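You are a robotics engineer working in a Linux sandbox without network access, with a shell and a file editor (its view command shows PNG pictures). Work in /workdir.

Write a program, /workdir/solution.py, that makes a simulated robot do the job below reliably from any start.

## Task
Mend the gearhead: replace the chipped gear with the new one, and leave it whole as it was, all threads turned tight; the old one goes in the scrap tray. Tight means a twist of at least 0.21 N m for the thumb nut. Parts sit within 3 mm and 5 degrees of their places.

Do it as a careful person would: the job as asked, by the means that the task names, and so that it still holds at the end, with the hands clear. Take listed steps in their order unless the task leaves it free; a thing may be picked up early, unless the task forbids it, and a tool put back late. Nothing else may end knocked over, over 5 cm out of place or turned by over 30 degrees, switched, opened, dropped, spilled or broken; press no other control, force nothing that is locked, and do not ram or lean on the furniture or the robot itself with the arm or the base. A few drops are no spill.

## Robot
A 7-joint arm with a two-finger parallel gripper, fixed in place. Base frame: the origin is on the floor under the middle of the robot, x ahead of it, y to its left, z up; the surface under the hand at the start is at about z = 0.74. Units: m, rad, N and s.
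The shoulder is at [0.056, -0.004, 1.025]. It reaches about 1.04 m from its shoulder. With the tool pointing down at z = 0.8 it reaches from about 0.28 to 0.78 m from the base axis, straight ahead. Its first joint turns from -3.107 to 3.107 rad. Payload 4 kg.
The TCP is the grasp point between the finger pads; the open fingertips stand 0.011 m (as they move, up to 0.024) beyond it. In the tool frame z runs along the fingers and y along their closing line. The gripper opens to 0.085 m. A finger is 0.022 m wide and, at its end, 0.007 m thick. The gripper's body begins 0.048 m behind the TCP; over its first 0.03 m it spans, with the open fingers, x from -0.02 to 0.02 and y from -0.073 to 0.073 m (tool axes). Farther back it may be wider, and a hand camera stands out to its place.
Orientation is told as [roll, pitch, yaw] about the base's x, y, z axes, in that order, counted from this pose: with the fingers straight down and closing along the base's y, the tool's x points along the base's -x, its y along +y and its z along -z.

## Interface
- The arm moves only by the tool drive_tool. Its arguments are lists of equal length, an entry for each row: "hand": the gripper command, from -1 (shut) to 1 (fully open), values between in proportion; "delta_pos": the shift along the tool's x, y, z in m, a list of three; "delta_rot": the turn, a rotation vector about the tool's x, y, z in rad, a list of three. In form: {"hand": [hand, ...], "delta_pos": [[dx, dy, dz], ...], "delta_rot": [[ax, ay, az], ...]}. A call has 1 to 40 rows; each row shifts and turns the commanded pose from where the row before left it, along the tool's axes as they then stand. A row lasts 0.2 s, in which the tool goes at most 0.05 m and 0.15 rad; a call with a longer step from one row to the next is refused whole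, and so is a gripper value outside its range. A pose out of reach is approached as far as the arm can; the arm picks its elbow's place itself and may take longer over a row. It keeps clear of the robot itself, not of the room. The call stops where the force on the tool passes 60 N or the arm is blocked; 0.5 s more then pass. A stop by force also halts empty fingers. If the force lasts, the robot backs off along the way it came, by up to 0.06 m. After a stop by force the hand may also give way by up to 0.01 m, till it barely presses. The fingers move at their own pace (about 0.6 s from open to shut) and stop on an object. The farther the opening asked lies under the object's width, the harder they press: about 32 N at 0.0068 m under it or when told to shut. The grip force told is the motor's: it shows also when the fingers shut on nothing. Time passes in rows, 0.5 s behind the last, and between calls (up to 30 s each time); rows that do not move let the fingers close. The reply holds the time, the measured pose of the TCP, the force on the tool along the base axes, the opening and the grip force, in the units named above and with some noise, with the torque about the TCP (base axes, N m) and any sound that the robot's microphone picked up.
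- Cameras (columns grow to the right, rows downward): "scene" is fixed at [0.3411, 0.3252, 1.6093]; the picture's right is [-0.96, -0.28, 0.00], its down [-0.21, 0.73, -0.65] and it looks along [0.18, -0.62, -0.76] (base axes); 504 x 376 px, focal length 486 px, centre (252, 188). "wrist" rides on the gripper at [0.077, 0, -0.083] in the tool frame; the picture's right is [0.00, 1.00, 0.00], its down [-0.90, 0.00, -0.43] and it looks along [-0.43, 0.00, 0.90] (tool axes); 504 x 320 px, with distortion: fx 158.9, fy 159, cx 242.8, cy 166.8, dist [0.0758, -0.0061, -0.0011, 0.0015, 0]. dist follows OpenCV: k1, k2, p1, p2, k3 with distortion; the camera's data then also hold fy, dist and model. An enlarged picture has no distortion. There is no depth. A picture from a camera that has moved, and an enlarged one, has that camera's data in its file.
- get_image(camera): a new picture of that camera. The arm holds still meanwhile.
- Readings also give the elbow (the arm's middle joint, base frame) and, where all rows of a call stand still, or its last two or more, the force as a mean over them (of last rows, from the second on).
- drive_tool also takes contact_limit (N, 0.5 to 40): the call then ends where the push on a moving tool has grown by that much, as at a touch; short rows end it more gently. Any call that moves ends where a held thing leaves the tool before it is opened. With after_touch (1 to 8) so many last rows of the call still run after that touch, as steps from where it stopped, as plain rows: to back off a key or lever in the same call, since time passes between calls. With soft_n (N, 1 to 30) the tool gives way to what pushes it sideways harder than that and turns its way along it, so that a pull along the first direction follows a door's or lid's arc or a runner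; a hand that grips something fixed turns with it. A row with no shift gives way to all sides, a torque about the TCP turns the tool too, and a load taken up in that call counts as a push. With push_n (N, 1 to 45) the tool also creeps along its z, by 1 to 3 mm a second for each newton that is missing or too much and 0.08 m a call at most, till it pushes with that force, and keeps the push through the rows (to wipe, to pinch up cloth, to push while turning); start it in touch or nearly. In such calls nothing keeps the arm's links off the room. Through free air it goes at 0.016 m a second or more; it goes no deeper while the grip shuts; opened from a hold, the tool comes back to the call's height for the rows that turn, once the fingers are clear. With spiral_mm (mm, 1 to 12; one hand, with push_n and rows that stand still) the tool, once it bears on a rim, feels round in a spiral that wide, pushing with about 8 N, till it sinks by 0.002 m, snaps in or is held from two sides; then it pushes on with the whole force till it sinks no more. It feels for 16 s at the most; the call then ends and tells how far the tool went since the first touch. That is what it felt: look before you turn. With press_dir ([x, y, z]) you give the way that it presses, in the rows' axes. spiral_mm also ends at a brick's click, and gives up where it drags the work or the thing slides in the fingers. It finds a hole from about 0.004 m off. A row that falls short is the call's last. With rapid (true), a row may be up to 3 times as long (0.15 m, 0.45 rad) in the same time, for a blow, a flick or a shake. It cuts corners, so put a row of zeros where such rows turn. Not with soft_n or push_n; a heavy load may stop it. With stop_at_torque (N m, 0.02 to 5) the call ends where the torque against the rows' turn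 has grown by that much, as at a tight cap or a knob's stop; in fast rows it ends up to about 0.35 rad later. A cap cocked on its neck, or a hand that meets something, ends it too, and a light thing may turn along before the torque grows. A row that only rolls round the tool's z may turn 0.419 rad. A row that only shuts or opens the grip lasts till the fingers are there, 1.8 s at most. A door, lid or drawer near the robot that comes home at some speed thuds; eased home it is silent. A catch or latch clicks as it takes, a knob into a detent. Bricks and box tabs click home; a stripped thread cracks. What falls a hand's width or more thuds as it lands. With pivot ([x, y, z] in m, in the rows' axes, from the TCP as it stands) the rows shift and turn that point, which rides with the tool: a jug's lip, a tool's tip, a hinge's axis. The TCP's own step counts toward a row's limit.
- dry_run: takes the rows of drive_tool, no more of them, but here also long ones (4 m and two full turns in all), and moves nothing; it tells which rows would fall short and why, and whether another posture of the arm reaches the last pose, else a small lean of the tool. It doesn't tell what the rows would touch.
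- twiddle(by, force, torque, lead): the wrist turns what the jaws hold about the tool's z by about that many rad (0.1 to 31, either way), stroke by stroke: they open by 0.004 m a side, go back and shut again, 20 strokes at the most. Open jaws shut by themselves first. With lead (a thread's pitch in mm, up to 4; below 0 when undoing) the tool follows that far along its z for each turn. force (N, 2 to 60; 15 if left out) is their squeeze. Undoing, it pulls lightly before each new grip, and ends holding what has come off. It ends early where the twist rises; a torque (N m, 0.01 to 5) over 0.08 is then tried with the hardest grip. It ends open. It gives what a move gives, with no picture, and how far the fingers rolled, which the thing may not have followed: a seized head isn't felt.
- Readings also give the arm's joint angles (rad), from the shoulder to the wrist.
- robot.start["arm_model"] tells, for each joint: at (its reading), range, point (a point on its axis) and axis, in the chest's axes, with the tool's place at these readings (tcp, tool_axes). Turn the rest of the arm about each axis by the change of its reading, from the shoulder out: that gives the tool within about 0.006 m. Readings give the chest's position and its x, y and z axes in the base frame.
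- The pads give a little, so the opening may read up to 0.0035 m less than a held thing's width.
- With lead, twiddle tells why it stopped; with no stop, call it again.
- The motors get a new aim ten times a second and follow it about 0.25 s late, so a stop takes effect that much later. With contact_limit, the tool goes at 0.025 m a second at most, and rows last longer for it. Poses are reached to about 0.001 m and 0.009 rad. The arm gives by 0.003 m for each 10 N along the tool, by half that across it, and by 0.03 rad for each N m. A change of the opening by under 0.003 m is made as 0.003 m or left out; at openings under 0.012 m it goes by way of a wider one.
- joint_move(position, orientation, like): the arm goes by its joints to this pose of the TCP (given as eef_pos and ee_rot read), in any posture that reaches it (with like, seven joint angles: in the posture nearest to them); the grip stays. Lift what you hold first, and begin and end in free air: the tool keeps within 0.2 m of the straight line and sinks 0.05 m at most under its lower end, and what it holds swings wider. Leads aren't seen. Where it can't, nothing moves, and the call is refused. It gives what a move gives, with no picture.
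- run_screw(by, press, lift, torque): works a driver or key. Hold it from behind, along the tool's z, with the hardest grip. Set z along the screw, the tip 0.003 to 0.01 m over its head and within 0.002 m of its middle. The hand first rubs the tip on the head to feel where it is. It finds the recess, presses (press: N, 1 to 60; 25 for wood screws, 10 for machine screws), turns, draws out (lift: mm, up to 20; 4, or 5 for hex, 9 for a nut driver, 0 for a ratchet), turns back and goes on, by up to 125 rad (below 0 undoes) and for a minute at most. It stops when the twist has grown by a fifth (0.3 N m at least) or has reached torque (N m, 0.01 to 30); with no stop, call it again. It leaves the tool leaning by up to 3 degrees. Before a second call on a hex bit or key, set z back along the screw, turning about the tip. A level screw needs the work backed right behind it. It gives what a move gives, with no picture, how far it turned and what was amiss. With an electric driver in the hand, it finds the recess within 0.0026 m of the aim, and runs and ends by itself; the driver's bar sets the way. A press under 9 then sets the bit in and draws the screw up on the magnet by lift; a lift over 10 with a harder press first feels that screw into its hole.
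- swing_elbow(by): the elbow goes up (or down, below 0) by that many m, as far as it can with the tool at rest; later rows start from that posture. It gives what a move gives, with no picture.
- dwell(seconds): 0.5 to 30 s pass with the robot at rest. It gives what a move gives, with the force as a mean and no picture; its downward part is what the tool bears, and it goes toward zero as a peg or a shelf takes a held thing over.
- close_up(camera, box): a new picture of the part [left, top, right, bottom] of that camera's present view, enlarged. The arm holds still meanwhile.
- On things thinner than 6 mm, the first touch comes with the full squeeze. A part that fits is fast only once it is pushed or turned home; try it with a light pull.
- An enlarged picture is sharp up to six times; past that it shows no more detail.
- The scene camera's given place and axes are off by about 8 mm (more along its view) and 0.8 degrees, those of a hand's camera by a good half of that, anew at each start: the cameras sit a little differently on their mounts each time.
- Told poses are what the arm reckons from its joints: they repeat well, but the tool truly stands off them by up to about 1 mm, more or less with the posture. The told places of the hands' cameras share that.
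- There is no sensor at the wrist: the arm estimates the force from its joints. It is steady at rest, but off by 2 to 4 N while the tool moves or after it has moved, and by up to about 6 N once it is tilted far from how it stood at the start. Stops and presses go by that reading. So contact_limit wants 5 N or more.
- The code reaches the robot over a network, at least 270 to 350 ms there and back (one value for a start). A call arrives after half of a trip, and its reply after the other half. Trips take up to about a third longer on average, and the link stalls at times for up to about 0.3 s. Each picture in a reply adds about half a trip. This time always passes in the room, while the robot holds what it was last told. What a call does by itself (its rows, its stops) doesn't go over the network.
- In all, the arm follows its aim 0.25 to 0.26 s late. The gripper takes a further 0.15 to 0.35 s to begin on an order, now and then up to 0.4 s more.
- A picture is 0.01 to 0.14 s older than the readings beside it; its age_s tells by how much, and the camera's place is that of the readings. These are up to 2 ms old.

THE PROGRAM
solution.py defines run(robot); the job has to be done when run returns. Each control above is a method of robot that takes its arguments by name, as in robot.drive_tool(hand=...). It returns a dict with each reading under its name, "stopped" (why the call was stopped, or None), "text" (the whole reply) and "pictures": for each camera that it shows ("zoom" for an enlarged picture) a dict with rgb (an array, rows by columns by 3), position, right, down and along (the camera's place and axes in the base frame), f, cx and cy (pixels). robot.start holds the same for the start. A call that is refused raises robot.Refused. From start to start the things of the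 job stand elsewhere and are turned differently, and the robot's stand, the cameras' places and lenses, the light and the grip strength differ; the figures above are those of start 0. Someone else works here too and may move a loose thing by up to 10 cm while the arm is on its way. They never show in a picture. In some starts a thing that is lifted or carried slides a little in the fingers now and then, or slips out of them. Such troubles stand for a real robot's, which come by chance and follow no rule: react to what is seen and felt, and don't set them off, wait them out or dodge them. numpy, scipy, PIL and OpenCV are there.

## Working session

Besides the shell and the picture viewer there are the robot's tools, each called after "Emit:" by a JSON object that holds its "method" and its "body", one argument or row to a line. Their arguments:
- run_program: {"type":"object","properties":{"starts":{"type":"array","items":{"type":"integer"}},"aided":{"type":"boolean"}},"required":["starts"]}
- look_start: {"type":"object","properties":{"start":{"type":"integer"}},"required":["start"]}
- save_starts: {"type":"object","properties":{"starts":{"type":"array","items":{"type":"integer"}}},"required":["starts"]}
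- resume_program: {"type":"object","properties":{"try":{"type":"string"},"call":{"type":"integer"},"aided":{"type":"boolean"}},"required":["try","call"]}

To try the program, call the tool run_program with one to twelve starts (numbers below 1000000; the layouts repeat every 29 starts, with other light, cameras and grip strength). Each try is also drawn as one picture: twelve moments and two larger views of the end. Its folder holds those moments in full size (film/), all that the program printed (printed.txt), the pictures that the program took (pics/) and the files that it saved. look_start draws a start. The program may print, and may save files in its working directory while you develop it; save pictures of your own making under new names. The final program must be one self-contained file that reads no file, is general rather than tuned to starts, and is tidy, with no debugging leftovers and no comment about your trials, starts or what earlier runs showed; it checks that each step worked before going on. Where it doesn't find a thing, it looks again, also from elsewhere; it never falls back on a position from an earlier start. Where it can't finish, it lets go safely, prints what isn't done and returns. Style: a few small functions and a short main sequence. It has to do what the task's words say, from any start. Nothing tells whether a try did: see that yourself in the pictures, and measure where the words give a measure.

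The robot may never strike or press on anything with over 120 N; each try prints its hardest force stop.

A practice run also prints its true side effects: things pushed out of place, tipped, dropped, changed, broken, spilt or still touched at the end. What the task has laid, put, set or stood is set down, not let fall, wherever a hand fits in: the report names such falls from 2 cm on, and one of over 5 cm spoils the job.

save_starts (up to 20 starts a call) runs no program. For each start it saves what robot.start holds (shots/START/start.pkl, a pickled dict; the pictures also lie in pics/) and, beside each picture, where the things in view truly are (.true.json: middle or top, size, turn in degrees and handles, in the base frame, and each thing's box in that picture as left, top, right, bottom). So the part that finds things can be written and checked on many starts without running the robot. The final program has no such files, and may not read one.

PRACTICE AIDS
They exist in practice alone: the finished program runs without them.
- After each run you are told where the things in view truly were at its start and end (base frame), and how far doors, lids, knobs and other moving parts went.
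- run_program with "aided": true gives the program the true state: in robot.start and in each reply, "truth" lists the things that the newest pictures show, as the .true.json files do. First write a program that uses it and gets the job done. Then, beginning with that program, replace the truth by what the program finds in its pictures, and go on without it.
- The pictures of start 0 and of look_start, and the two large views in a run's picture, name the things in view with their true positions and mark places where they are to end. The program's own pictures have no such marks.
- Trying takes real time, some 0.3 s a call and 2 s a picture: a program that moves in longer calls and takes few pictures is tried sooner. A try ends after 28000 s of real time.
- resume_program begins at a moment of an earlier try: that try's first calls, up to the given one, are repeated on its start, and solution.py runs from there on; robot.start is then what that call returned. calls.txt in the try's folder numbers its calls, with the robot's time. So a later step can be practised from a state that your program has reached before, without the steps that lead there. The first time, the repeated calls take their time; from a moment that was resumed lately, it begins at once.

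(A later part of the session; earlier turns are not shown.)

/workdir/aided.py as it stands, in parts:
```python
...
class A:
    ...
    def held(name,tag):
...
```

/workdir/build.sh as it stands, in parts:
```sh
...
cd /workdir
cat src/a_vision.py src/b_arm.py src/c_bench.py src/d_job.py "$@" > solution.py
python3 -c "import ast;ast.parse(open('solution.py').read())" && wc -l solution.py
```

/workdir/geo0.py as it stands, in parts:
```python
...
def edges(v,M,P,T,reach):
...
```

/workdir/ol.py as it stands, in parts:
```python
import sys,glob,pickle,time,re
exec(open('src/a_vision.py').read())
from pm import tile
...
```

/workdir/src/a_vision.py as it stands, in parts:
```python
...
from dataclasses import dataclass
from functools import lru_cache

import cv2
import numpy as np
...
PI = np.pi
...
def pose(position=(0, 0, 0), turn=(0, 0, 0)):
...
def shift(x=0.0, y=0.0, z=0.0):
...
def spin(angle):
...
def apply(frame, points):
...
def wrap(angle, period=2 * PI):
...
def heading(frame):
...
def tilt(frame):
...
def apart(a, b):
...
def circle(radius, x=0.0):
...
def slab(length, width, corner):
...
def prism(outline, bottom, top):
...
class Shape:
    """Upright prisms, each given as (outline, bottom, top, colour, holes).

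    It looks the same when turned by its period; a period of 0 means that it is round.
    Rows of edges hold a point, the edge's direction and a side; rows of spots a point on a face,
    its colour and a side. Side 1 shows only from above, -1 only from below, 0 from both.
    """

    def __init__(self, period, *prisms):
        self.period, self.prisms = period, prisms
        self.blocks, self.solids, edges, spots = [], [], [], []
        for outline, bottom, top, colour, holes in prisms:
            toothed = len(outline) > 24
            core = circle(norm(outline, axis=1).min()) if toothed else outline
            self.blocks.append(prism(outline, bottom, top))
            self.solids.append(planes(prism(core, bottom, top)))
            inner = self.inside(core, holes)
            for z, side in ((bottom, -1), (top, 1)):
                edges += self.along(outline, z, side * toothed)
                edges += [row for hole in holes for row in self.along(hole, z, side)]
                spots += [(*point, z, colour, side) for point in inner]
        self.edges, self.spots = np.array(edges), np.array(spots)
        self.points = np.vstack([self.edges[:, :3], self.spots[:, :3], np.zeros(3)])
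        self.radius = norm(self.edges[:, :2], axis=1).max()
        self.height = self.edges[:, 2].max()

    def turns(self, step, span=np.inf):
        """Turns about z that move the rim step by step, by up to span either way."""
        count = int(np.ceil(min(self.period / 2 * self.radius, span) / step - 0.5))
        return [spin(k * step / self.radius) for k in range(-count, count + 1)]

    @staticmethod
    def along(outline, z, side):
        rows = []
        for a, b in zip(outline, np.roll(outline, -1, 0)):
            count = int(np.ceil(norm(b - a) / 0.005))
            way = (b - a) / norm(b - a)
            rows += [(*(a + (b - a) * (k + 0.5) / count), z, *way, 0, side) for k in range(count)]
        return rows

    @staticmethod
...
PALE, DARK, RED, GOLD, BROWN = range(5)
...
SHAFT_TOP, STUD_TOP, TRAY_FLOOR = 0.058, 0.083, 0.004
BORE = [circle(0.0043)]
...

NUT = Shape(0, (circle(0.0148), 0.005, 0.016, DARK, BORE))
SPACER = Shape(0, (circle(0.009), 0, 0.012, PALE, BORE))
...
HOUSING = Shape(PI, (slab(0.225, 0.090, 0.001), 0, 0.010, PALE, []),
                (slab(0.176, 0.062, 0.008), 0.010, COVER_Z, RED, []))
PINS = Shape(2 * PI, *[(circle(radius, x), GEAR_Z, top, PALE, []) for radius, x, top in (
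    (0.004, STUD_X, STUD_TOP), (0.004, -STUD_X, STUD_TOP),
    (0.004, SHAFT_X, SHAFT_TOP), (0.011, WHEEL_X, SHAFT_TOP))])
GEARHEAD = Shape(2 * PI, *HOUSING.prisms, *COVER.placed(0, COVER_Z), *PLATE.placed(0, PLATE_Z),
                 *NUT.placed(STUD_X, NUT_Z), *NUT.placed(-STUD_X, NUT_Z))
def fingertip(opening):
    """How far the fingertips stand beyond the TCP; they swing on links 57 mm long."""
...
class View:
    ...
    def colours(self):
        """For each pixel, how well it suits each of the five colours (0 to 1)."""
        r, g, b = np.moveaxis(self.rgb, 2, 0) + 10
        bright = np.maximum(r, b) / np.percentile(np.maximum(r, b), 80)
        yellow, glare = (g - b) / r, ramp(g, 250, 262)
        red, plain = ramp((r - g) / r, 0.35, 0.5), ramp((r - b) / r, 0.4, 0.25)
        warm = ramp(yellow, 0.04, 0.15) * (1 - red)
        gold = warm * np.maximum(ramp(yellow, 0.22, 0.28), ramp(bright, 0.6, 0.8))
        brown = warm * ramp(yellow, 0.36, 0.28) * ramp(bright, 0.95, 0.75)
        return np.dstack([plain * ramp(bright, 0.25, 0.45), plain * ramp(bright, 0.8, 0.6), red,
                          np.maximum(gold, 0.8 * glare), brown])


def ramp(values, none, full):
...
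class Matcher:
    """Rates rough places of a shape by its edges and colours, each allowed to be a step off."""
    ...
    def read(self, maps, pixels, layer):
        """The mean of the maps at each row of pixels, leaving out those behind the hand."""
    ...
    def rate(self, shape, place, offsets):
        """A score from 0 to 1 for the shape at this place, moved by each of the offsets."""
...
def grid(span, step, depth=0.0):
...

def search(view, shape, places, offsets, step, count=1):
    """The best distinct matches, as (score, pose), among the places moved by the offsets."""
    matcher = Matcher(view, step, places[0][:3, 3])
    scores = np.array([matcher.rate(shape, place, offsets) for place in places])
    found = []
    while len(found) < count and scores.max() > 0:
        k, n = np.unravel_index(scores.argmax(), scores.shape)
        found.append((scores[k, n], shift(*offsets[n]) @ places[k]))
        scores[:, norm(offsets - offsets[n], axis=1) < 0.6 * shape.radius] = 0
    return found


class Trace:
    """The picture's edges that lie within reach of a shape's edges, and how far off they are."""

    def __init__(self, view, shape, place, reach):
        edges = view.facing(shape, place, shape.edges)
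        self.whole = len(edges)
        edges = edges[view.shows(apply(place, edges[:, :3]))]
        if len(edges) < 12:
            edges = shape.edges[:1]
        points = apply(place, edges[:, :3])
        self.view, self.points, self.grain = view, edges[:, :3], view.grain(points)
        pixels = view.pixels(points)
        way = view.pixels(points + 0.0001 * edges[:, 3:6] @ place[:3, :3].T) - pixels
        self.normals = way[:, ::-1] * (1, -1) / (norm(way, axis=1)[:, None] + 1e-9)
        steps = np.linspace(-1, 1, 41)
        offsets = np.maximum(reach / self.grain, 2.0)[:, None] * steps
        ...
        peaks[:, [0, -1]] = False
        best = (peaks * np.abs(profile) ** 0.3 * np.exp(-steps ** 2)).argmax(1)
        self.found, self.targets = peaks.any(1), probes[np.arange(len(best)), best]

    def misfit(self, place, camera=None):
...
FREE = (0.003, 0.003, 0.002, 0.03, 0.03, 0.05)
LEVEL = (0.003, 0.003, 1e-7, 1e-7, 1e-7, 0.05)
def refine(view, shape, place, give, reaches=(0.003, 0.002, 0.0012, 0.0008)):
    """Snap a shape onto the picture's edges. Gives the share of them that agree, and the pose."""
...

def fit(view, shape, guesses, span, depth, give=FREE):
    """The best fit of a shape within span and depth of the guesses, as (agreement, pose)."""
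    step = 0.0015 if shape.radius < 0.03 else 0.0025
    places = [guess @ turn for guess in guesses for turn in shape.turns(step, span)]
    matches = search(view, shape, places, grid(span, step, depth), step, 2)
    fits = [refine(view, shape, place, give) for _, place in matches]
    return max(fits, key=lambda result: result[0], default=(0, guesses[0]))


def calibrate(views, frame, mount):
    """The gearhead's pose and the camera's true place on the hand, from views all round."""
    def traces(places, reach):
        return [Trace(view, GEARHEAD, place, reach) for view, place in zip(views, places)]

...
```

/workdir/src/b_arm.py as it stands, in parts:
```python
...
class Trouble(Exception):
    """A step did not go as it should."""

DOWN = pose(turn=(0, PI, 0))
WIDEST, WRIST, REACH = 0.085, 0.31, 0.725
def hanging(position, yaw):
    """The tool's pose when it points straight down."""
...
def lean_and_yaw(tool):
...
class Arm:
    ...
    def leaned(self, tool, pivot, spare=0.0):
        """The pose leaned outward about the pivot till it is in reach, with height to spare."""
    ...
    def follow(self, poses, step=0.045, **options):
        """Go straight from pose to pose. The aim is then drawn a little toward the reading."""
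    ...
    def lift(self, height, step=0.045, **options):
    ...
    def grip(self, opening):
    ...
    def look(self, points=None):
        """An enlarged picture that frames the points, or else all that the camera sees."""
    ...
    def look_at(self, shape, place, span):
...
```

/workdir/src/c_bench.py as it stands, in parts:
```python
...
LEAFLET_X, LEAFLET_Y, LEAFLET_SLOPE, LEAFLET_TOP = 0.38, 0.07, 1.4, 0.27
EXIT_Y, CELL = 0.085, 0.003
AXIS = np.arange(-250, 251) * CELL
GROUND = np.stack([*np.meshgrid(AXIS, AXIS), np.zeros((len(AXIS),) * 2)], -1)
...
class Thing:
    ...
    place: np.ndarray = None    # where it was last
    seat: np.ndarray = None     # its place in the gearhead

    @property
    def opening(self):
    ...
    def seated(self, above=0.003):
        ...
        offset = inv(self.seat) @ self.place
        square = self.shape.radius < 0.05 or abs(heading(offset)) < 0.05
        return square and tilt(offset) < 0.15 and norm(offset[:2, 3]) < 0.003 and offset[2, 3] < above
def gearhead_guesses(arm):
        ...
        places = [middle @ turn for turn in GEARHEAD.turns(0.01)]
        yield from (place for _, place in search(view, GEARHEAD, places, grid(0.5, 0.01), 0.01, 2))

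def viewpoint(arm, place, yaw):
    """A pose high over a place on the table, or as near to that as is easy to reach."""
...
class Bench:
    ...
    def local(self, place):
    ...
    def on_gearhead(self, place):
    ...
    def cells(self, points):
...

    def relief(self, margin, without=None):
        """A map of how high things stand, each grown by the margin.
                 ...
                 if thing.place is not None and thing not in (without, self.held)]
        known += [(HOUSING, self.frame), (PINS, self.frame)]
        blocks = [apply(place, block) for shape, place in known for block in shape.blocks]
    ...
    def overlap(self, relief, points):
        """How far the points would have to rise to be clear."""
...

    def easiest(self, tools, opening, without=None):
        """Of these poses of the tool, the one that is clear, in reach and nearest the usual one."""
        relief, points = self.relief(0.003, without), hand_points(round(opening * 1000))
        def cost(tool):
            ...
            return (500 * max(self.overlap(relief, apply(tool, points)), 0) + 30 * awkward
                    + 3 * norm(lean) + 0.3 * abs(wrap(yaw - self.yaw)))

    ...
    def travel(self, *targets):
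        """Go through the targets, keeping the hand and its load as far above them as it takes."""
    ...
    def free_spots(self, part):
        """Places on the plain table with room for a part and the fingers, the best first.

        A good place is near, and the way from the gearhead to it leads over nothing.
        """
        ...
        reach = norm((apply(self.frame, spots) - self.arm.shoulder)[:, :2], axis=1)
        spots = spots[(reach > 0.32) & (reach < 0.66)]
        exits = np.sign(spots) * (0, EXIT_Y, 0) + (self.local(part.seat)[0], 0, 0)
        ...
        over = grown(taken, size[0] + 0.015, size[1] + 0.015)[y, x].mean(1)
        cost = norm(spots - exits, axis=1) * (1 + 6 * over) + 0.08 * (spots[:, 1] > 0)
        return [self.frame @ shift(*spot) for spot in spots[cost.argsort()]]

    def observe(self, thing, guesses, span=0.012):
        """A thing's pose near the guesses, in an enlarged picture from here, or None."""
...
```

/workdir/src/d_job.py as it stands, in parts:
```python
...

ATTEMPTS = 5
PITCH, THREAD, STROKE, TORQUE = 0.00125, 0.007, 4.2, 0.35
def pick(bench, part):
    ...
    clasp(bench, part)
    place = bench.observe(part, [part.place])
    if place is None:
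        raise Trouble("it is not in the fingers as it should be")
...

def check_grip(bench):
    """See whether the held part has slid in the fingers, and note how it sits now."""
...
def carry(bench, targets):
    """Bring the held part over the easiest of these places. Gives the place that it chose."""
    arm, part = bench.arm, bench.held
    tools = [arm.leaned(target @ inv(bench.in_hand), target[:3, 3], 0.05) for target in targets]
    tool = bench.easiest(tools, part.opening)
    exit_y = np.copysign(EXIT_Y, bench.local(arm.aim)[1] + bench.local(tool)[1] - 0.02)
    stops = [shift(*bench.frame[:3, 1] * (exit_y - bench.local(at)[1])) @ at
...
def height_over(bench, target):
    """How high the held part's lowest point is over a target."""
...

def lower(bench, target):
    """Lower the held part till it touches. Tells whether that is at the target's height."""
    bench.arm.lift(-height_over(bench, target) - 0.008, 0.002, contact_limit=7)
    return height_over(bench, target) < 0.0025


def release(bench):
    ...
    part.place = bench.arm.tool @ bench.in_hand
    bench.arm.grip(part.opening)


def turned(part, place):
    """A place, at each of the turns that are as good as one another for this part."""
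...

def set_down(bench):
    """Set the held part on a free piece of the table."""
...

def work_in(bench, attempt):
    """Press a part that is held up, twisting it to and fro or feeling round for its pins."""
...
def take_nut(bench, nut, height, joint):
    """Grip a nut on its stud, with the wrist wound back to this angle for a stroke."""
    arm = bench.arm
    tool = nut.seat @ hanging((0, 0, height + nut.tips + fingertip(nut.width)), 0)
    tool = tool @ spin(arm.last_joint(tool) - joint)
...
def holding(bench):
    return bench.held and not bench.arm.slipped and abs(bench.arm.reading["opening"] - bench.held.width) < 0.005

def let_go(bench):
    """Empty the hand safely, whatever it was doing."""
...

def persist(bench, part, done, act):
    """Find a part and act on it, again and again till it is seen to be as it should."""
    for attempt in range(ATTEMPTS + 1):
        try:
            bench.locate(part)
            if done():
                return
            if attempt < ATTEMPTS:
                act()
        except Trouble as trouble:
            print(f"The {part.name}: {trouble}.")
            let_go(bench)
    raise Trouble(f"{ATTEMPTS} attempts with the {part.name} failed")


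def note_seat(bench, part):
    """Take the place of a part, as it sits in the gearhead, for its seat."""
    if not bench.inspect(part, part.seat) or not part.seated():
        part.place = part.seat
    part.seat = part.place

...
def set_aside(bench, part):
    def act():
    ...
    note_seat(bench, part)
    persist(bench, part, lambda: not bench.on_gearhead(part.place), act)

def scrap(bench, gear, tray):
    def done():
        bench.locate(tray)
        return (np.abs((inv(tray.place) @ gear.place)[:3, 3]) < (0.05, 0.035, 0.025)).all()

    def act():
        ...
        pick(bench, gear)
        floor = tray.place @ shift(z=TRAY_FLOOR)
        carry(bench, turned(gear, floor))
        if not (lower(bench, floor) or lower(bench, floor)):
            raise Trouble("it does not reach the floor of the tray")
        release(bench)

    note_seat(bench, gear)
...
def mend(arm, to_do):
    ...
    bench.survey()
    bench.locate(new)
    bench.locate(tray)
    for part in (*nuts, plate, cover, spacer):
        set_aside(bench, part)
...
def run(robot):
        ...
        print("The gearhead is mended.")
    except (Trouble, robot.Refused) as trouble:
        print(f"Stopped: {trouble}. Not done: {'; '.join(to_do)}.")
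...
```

View /workdir/tmp/a.png

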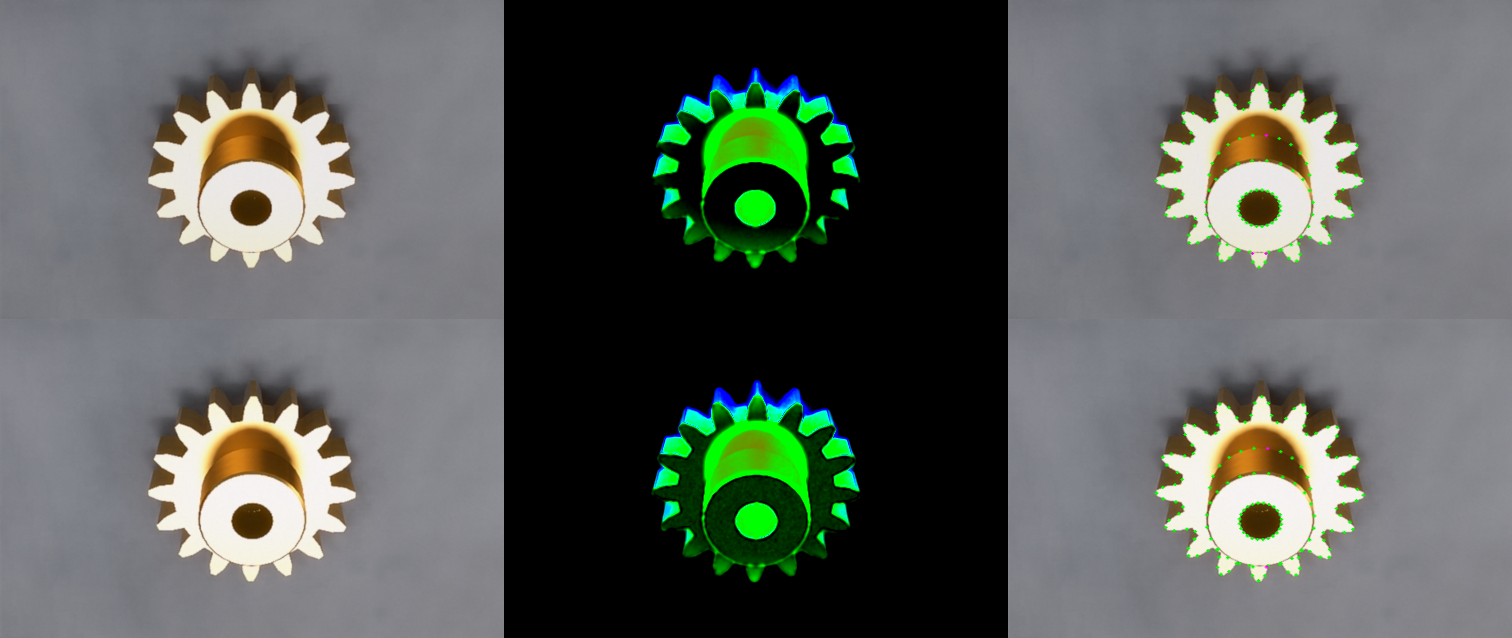

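```bash
cd /workdir; cp -r src tmp/src_v1; python3 - <<'E'
p='src/a_vision.py'; s=open(p).read()
def rep(a,b):
    global s
    assert a in s, a
    s=s.replace(a,b)
rep('''    It looks the same when turned by its period; a period of 0 means that it is round.
''','''    The first is its body. It looks the same when turned by its period; 0 means that it is round.
''')
rep('''        self.radius = norm(self.edges[:, :2], axis=1).max()
        self.height = self.edges[:, 2].max()
''','''        self.radius, self.middle = norm(self.edges[:, :2], axis=1).max(), self.blocks[0].mean(0)
        self.long, self.reversible = self.radius > 0.05, len(prisms) == 1
''')
rep('''    @staticmethod
    def along(''','''    def tipped(self, roll, pitch=0.0, yaw=0.0):
        """A turn about its middle."""
        turn = Rotation.from_euler("xyz", (roll, pitch, yaw)).as_rotvec()
        return pose(self.middle, turn) @ shift(*-self.middle)

    def resting(self, place):
        """It as it is turned in this place, with its middle over the origin and nothing below that."""
        x, y, _ = apply(place, self.middle[None])[0]
        return shift(-x, -y, -apply(place, self.points)[:, 2].min()) @ place

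    def tumbles(self):
        """The ways in which it may lie after a fall."""
        rolls = np.arange(-10 * self.long, 11) * PI / 10
        rolls = rolls[np.abs(rolls) < 1.6] if self.reversible else rolls
        if self.long:
            turns = product(rolls, np.linspace(-0.45, 0.45, 7), np.arange(0, PI, 0.1))
        else:
            turns = [(roll, 0, yaw) for roll in rolls for yaw in np.arange(0, 2 * PI, 0.3 / (np.sin(roll) + 0.04))]
        return [self.resting(self.tipped(*turn)) for turn in turns]

    def lookalikes(self):
        """Half turns that hardly change its outline."""
        return [self.tipped(roll, 0, yaw) for roll in (0, PI)[:2 - self.reversible] for yaw in (0, PI)[:1 + self.long]]

    @staticmethod
    def along(''')
rep('from functools import lru_cache\n','from functools import lru_cache\nfrom itertools import product\n')
rep('''NUT = Shape(0, (circle(0.0148), 0.005, 0.016, DARK, BORE))''','''NUT = Shape(0, (circle(0.0148), 0.005, 0.016, DARK, BORE), (circle(0.008), 0, 0.005, DARK, BORE))''')
rep('''        yellow, glare = (g - b) / r, ramp(g, 250, 262)
''','''        yellow, glare = (g - b) / r, ramp(g, 195, 225) * ramp(g / np.median(g), 1.05, 1.25)
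''')
a=s.index('def search('); b=s.index('class Trace')
s=s[:a]+'''def search(view, shape, places, offsets, step, count, possible=lambda place: True):
    """The best distinct matches among the places, each moved by the offsets."""
    matcher = Matcher(view, step, places[0][:3, 3])
    scores = np.array([matcher.rate(shape, place, offsets) for place in places])
    found = []
    for k, n in zip(*np.unravel_index(np.argsort(-scores, axis=None)[:3000], scores.shape)):
        if len(found) == count or scores[k, n] < 0.15:
            break
        place = shift(*offsets[n]) @ places[k]
        differs = (apart(place, other) > 0.6 * shape.radius or tilt(inv(other) @ place) > 0.7 for other in found)
        if all(differs) and possible(place):
            found.append(place)
    return found


'''+s[b:]
a=s.index('def fit('); b=s.index('def calibrate')
s=s[:a]+'''def fit(view, shape, guesses, span, depth, give=FREE):
    """The best fit of a shape within span and depth of the guesses, as (agreement, pose)."""
    step = max(0.0025 if shape.long else 0.0015, span / 10)
    places = [guess @ turn for guess in guesses for turn in shape.turns(step, span)]
    matches = search(view, shape, places, grid(span, step, depth), step, 2)
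    return best(refine(view, shape, place, give) for place in matches + guesses[:1])


def best(fits):
    return max(fits, key=lambda result: result[0])


'''+s[b:]
rep('''        best = (peaks * np.abs(profile) ** 0.3 * np.exp(-steps ** 2)).argmax(1)
        self.found, self.targets = peaks.any(1), probes[np.arange(len(best)), best]
''','''        nearest = (peaks * np.abs(profile) ** 0.3 * np.exp(-steps ** 2)).argmax(1)
        self.found, self.targets = peaks.any(1), probes[np.arange(len(nearest)), nearest]
''')
open(p,'w').write(s)

p='src/c_bench.py'; s=open(p).read()
rep('''        yield from (place for _, place in search(view, GEARHEAD, places, grid(0.5, 0.01), 0.01, 2))''','''        yield from search(view, GEARHEAD, places, grid(0.5, 0.01), 0.01, 2)''')
rep('''    seat: np.ndarray = None     # its place in the gearhead
''','''    seat: np.ndarray = None     # its place in the gearhead
    fell: bool = False          # whether it may lie any way up
''')
rep('''        square = self.shape.radius < 0.05 or abs(heading(offset)) < 0.05''','''        square = not self.shape.long or abs(heading(offset)) < 0.05''')
rep('''    def relief(self, margin, without=None):''','''    def relief(self, margin, without=None, fixed=(HOUSING, PINS)):''')
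rep('''        known += [(HOUSING, self.frame), (PINS, self.frame)]''','''        known += [(shape, self.frame) for shape in fixed]''')
rep('''    def easiest(self, tools, opening, without=None):
        """Of these poses of the tool, the one that is clear, in reach and nearest the usual one."""''','''    def easiest(self, tools, opening, without=None, extra=lambda tool: 0):
        """Of these poses of the tool, the one that is clear, in reach and nearest the usual one."""''')
rep('''                    + 3 * norm(lean) + 0.3 * abs(wrap(yaw - self.yaw)))''','''                    + 3 * norm(lean) + 0.3 * abs(wrap(yaw - self.yaw)) + extra(tool))''')
rep('''        A good place is near, and the way from the gearhead to it leads over nothing.''','''        A good place is near, in front and out of the other parts' way; the way to it leads over nothing.''')
rep('''(reach > 0.32) & (reach < 0.66)''','''(reach > 0.28) & (reach < 0.66)''')
rep('''        cost = norm(spots - exits, axis=1) * (1 + 6 * over) + 0.08 * (spots[:, 1] > 0)
''','''        in_way = (np.abs(spots) < size / 2 + (0.11, 0.125, 0)).all(1) | (spots[:, 1] > 0.03)
        cost = norm(spots - exits, axis=1) * (1 + 6 * over) + 0.5 * in_way
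''')
a=s.index('    def observe(')
s=s[:a]+'''    def could_lie(self, thing):
        """A test of whether a pose of a thing keeps out of the table and the other solid things."""
        relief = cv2.erode(self.relief(0, thing, [HOUSING]), np.ones((3, 3)))
        return lambda place: self.overlap(relief, apply(place, thing.shape.points)) < 0.018 or (
            thing.seat is not None and apart(place, thing.seat) < 0.005 and place[2, 3] > thing.seat[2, 3] - 0.005)

    def observe(self, thing, guess, span=0.012):
        """A thing's pose near a guess, in an enlarged picture from here, or None."""
        shape = thing.shape
        view = self.arm.look_at(shape, guess, span)
        wobbles = [shape.tipped(0.15 * a, 0.15 * b / (1 + 2 * shape.long)) for a, b in product((0, -1, 1), repeat=2)]
        guesses = [guess @ turn for turn in shape.lookalikes()[:None if thing.fell else 1 + shape.long]]
        agreement, place = best(
            fit(view, shape, [each @ wobble for wobble in wobbles[:None if thing.fell else 1]], span, span * 0.6)
            for each in guesses)
        on_pins = thing.seat is not None and apart(place, thing.seat) < 0.01
        level = thing.seat[2, 3] if on_pins else self.table
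        if place[2, 3] < level + 0.0035 and tilt(place) < 0.1:
            flat = pose((*place[:2, 3], level), (0, 0, heading(place)))
            level_agreement, place = fit(view, shape, [flat], 0.005, 0, LEVEL)
            agreement = (agreement + level_agreement) / 2
        twin = any(other is not thing and other.shape is shape and other.place is not None
                   and apart(other.place, place) < 0.01 for other in self.things)
        return place if agreement > thing.sure and not twin and self.could_lie(thing)(place) else None

    def inspect(self, thing, guess):
        """Go close to where a thing should be, and note its place if it is there."""
        thing.place, self.arm.opening = guess, WIDEST
        self.clear = self.clear | (norm(GROUND - self.local(guess), axis=-1) < thing.shape.radius + 0.02)
        yaw = lean_and_yaw(self.grip_on(thing))[1] if thing.width and tilt(guess) < ASKEW else self.yaw
        top = apply(guess, thing.shape.points)[:, 2].max()
        tool = hanging((*guess[:2, 3], top + 0.055 + 0.3 * thing.shape.radius), yaw)
        self.travel(self.arm.leaned(tool, guess[:3, 3], 0.03))
        thing.place = self.observe(thing, guess)
        return thing.place is not None

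    def locate(self, thing):
        """Find a thing: where it was, or else by searching the table from two sides, nearby first."""
        areas = [self.frame @ shift(x, y) for x in (0.2, 0, 0.4, -0.2, -0.4) for y in (-0.1, 0.1)]
        looks = []
        if thing.place is not None:
            last = shift(*thing.place[:2, 3], self.table)
            if self.inspect(thing, thing.place):
                return
            areas.sort(key=lambda area: apart(area, last))
            looks = [(turn, last) for turn in (0, PI / 2, PI)]
        for turn, area in looks + list(product((0, PI / 2), areas)):
            thing.fell |= turn > 0 and thing.width > 0
            self.travel(viewpoint(self.arm, area, self.yaw + turn))
            places = [self.observe(thing, guess, 0.02) for guess in self.guesses(thing, area)]
            if any(self.inspect(thing, place) for place in places if place is not None):
                return
        raise Lost(f"the {thing.name} was not found")

    def guesses(self, thing, area):
        """Where a thing may be in this area, on the table or on what stands there."""
        shape, step = thing.shape, 0.007 if thing.shape.long else 0.003
        view = self.arm.look(apply(area, prism(slab(0.3, 0.3, 0), 0, 0.05)))
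        offsets = grid(0.13, step)
        if thing.fell:
            x, y = self.cells(offsets + area[:3, 3]).T
            rise = self.relief(0, thing, [HOUSING])[y, x] - self.table
            offsets = np.vstack([offsets, (offsets + np.outer(rise, (0, 0, 1)))[rise > 0.005]])
        places = [area @ turn for turn in (shape.tumbles() if thing.fell else shape.turns(step))]
        return search(view, shape, places, offsets, step, 5 if thing.fell else 3, self.could_lie(thing))

    def grip_on(self, part):
        """The best pose of the tool for taking an upright part where it lies."""
        tools, tips = [], part.place @ shift(z=part.tips)
        for yaw in np.arange(0, 2 * PI, PI if part.shape.long else PI / 12):
            tool = self.arm.leaned(tips @ hanging((0, 0, fingertip(part.width)), yaw), tips[:3, 3], 0.05)
            askew = inv(part.place) @ tool @ DOWN
            if abs(askew[2, 1]) < 0.05:
                tools.append(shift(z=0.011 * np.sin(tilt(askew))) @ tool)
        if not tools:
            raise Trouble("it lies out of reach")
        return self.easiest(tools, part.opening, part)
'''
rep('EXIT_Y, CELL = 0.085, 0.003','EXIT_Y, CELL, ASKEW = 0.085, 0.003, 0.12')
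open(p,'w').write(s)

p='src/b_arm.py'; s=open(p).read()
rep('''DOWN = pose(turn=(0, PI, 0))''','''class Lost(Exception):
    """A thing is nowhere to be seen."""


DOWN = pose(turn=(0, PI, 0))''')
open(p,'w').write(s)

p='src/d_job.py'; s=open(p).read()
rep('ATTEMPTS = 5','ATTEMPTS = 10')
rep('''    place = bench.observe(part, [part.place])
''','''    part.fell = False
    place = bench.observe(part, part.place)
''')
rep('''def check_grip(bench):''','''def righted(in_hand):
    """A held part's pose when the tool leans as far as it can to bring it upright."""
    hung = DOWN @ in_hand
    axis = np.cross(hung[:3, 2], (0, 0, 1))
    angle = min(tilt(hung), 1.0 if hung[0, 2] < 0.3 else 0.5)
    result = pose(turn=axis / max(norm(axis), 1e-9) * angle) @ hung
    return spin(-heading(result)) @ result


def pinches(part):
    """Poses of the tool that pinch a part which lies askew, and the opening that they all need."""
    shape, tools, widths = part.shape, [], []
    body, axis = apply(part.place, shape.blocks[0]), part.place[:3, 0 if shape.long else 2]
    middle = body.mean(0)
    if shape.long:
        body -= np.outer((body - middle) @ axis, axis)
    every = PI if shape.long else PI / 12 if abs(axis[2]) > 0.95 else PI / 2
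    for yaw in np.arctan2(axis[1], axis[0]) + np.arange(0, 2 * PI, every):
        across = (body - middle) @ spin(yaw)[:3, 1]
        touch = min(body[side * across > (side * across).max() - 0.0015, 2].max() for side in (1, -1))
        widths.append(np.ptp(across))
        for lean in (0,) if shape.long else (0, 0.3, 0.55):
            tips = max(touch - 0.014, body[:, 2].min() + 0.0015) + 0.011 * np.sin(lean)
            depth = (middle[2] - tips) / np.cos(lean) - fingertip(widths[-1])
            tools.append(hanging(middle, yaw) @ pose(turn=(0, -lean, 0)) @ shift(z=depth))
    return tools, min(max(widths) + 0.016, WIDEST)


def pinch(bench, part):
    """Take a part that lies askew, in the way that lets it be set down most nearly upright."""
    arm = bench.arm
    tools, arm.opening = pinches(part)
    tool = bench.easiest(tools, arm.opening, part, lambda tool: 6 * tilt(righted(inv(tool) @ part.place)))
    bench.travel(tool @ shift(z=-0.03))
    if arm.follow([tool @ shift(z=-0.03), tool], 0.003, contact_limit=7):
        arm.lift(0.002)
    if arm.grip(0) < 0.004:
        raise Trouble("the fingers missed it")
    bench.held, bench.in_hand = part, inv(arm.tool) @ part.place


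def check_grip(bench):''')
rep('''    tool = bench.easiest(tools, part.opening)
''','''    tool = bench.easiest(tools, min(arm.reading["opening"] + 0.02, WIDEST))
''')
rep('''    arm, part = bench.arm, bench.held
    tools = [arm.leaned''','''    arm = bench.arm
    tools = [arm.leaned''')
rep('''def lower(bench, target):
    """Lower the held part till it touches. Tells whether that is at the target's height."""
    bench.arm.lift(-height_over(bench, target) - 0.008, 0.002, contact_limit=7)
    return height_over(bench, target) < 0.0025
''','''def lower(bench, target, slack=0.0025):
    """Lower the held part till it touches. Tells whether that is at the target's height."""
    bench.arm.lift(-height_over(bench, target) - 0.008, 0.002, contact_limit=7)
    return height_over(bench, target) < slack
''')
rep('''    bench.arm.grip(part.opening)


def turned''','''    bench.arm.grip(min(bench.arm.reading["opening"] + 0.02, WIDEST))


def turned''')
a=s.index('def set_down'); b=s.index('def work_in')
s=s[:a]+'''def put(bench, spots):
    """Set the held part down on the easiest of these spots, and draw the hand back. Tells if it did."""
    rest = bench.held.shape.resting(righted(bench.in_hand))
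    carry(bench, [spot @ rest for spot in spots])
    slack = 0.007 + 0.015 * np.sin(tilt(bench.arm.aim @ DOWN))
    if not (lower(bench, spots[0], slack) or lower(bench, spots[0], slack)):
        return False
    release(bench)
    bench.arm.follow([bench.arm.aim @ shift(z=-0.03)], 0.01)
    return True


def set_down(bench):
    """Set the held part on a free piece of the table."""
    part, tried = bench.held, []
    for spot in bench.free_spots(part):
        if len(tried) < 3 and all(apart(spot, other) > 0.08 for other in tried):
            tried.append(spot)
            if put(bench, turned(part, spot) + [spot @ spin(PI)]):
                return
    raise Trouble("there is no room for it on the table")


'''+s[b:]
rep('''    return bench.held and not bench.arm.slipped and abs(bench.arm.reading["opening"] - bench.held.width) < 0.005''','''    return bench.held and not bench.arm.slipped and bench.arm.reading["opening"] > 0.004''')
a=s.index('def persist'); b=s.index('def note_seat')
s=s[:a]+'''def persist(bench, part, done, act):
    """Find a part and act on it, again and again till it is seen to be as it should."""
    for _ in range(ATTEMPTS):
        try:
            bench.locate(part)
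            if done():
                return
            if tilt(part.place) < ASKEW:
                act()
            else:
                pinch(bench, part)
                set_down(bench)
        except Trouble as trouble:
            print(f"The {part.name}: {trouble}.")
            part.fell = True
            let_go(bench)
    raise Trouble(f"the {part.name} would not go where it should")


'''+s[b:]
rep('''    persist(bench, part, lambda: not bench.on_gearhead(part.place), act)''','''    persist(bench, part, lambda: tilt(part.place) == 0 and not bench.on_gearhead(part.place), act)''')
rep('''        floor = tray.place @ shift(z=TRAY_FLOOR)
        carry(bench, turned(gear, floor))
        if not (lower(bench, floor) or lower(bench, floor)):
            raise Trouble("it does not reach the floor of the tray")
        release(bench)
''','''        if not put(bench, turned(gear, tray.place @ shift(z=TRAY_FLOOR))):
            raise Trouble("it does not reach the floor of the tray")
''')
rep('''    bench.locate(new)
    bench.locate(tray)
''','''    bench.locate(tray)
    bench.locate(new)
''')
rep("except (Trouble, robot.Refused) as trouble:","except (Trouble, Lost, robot.Refused) as trouble:")
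open(p,'w').write(s)
E
```

```text
(no output)
```

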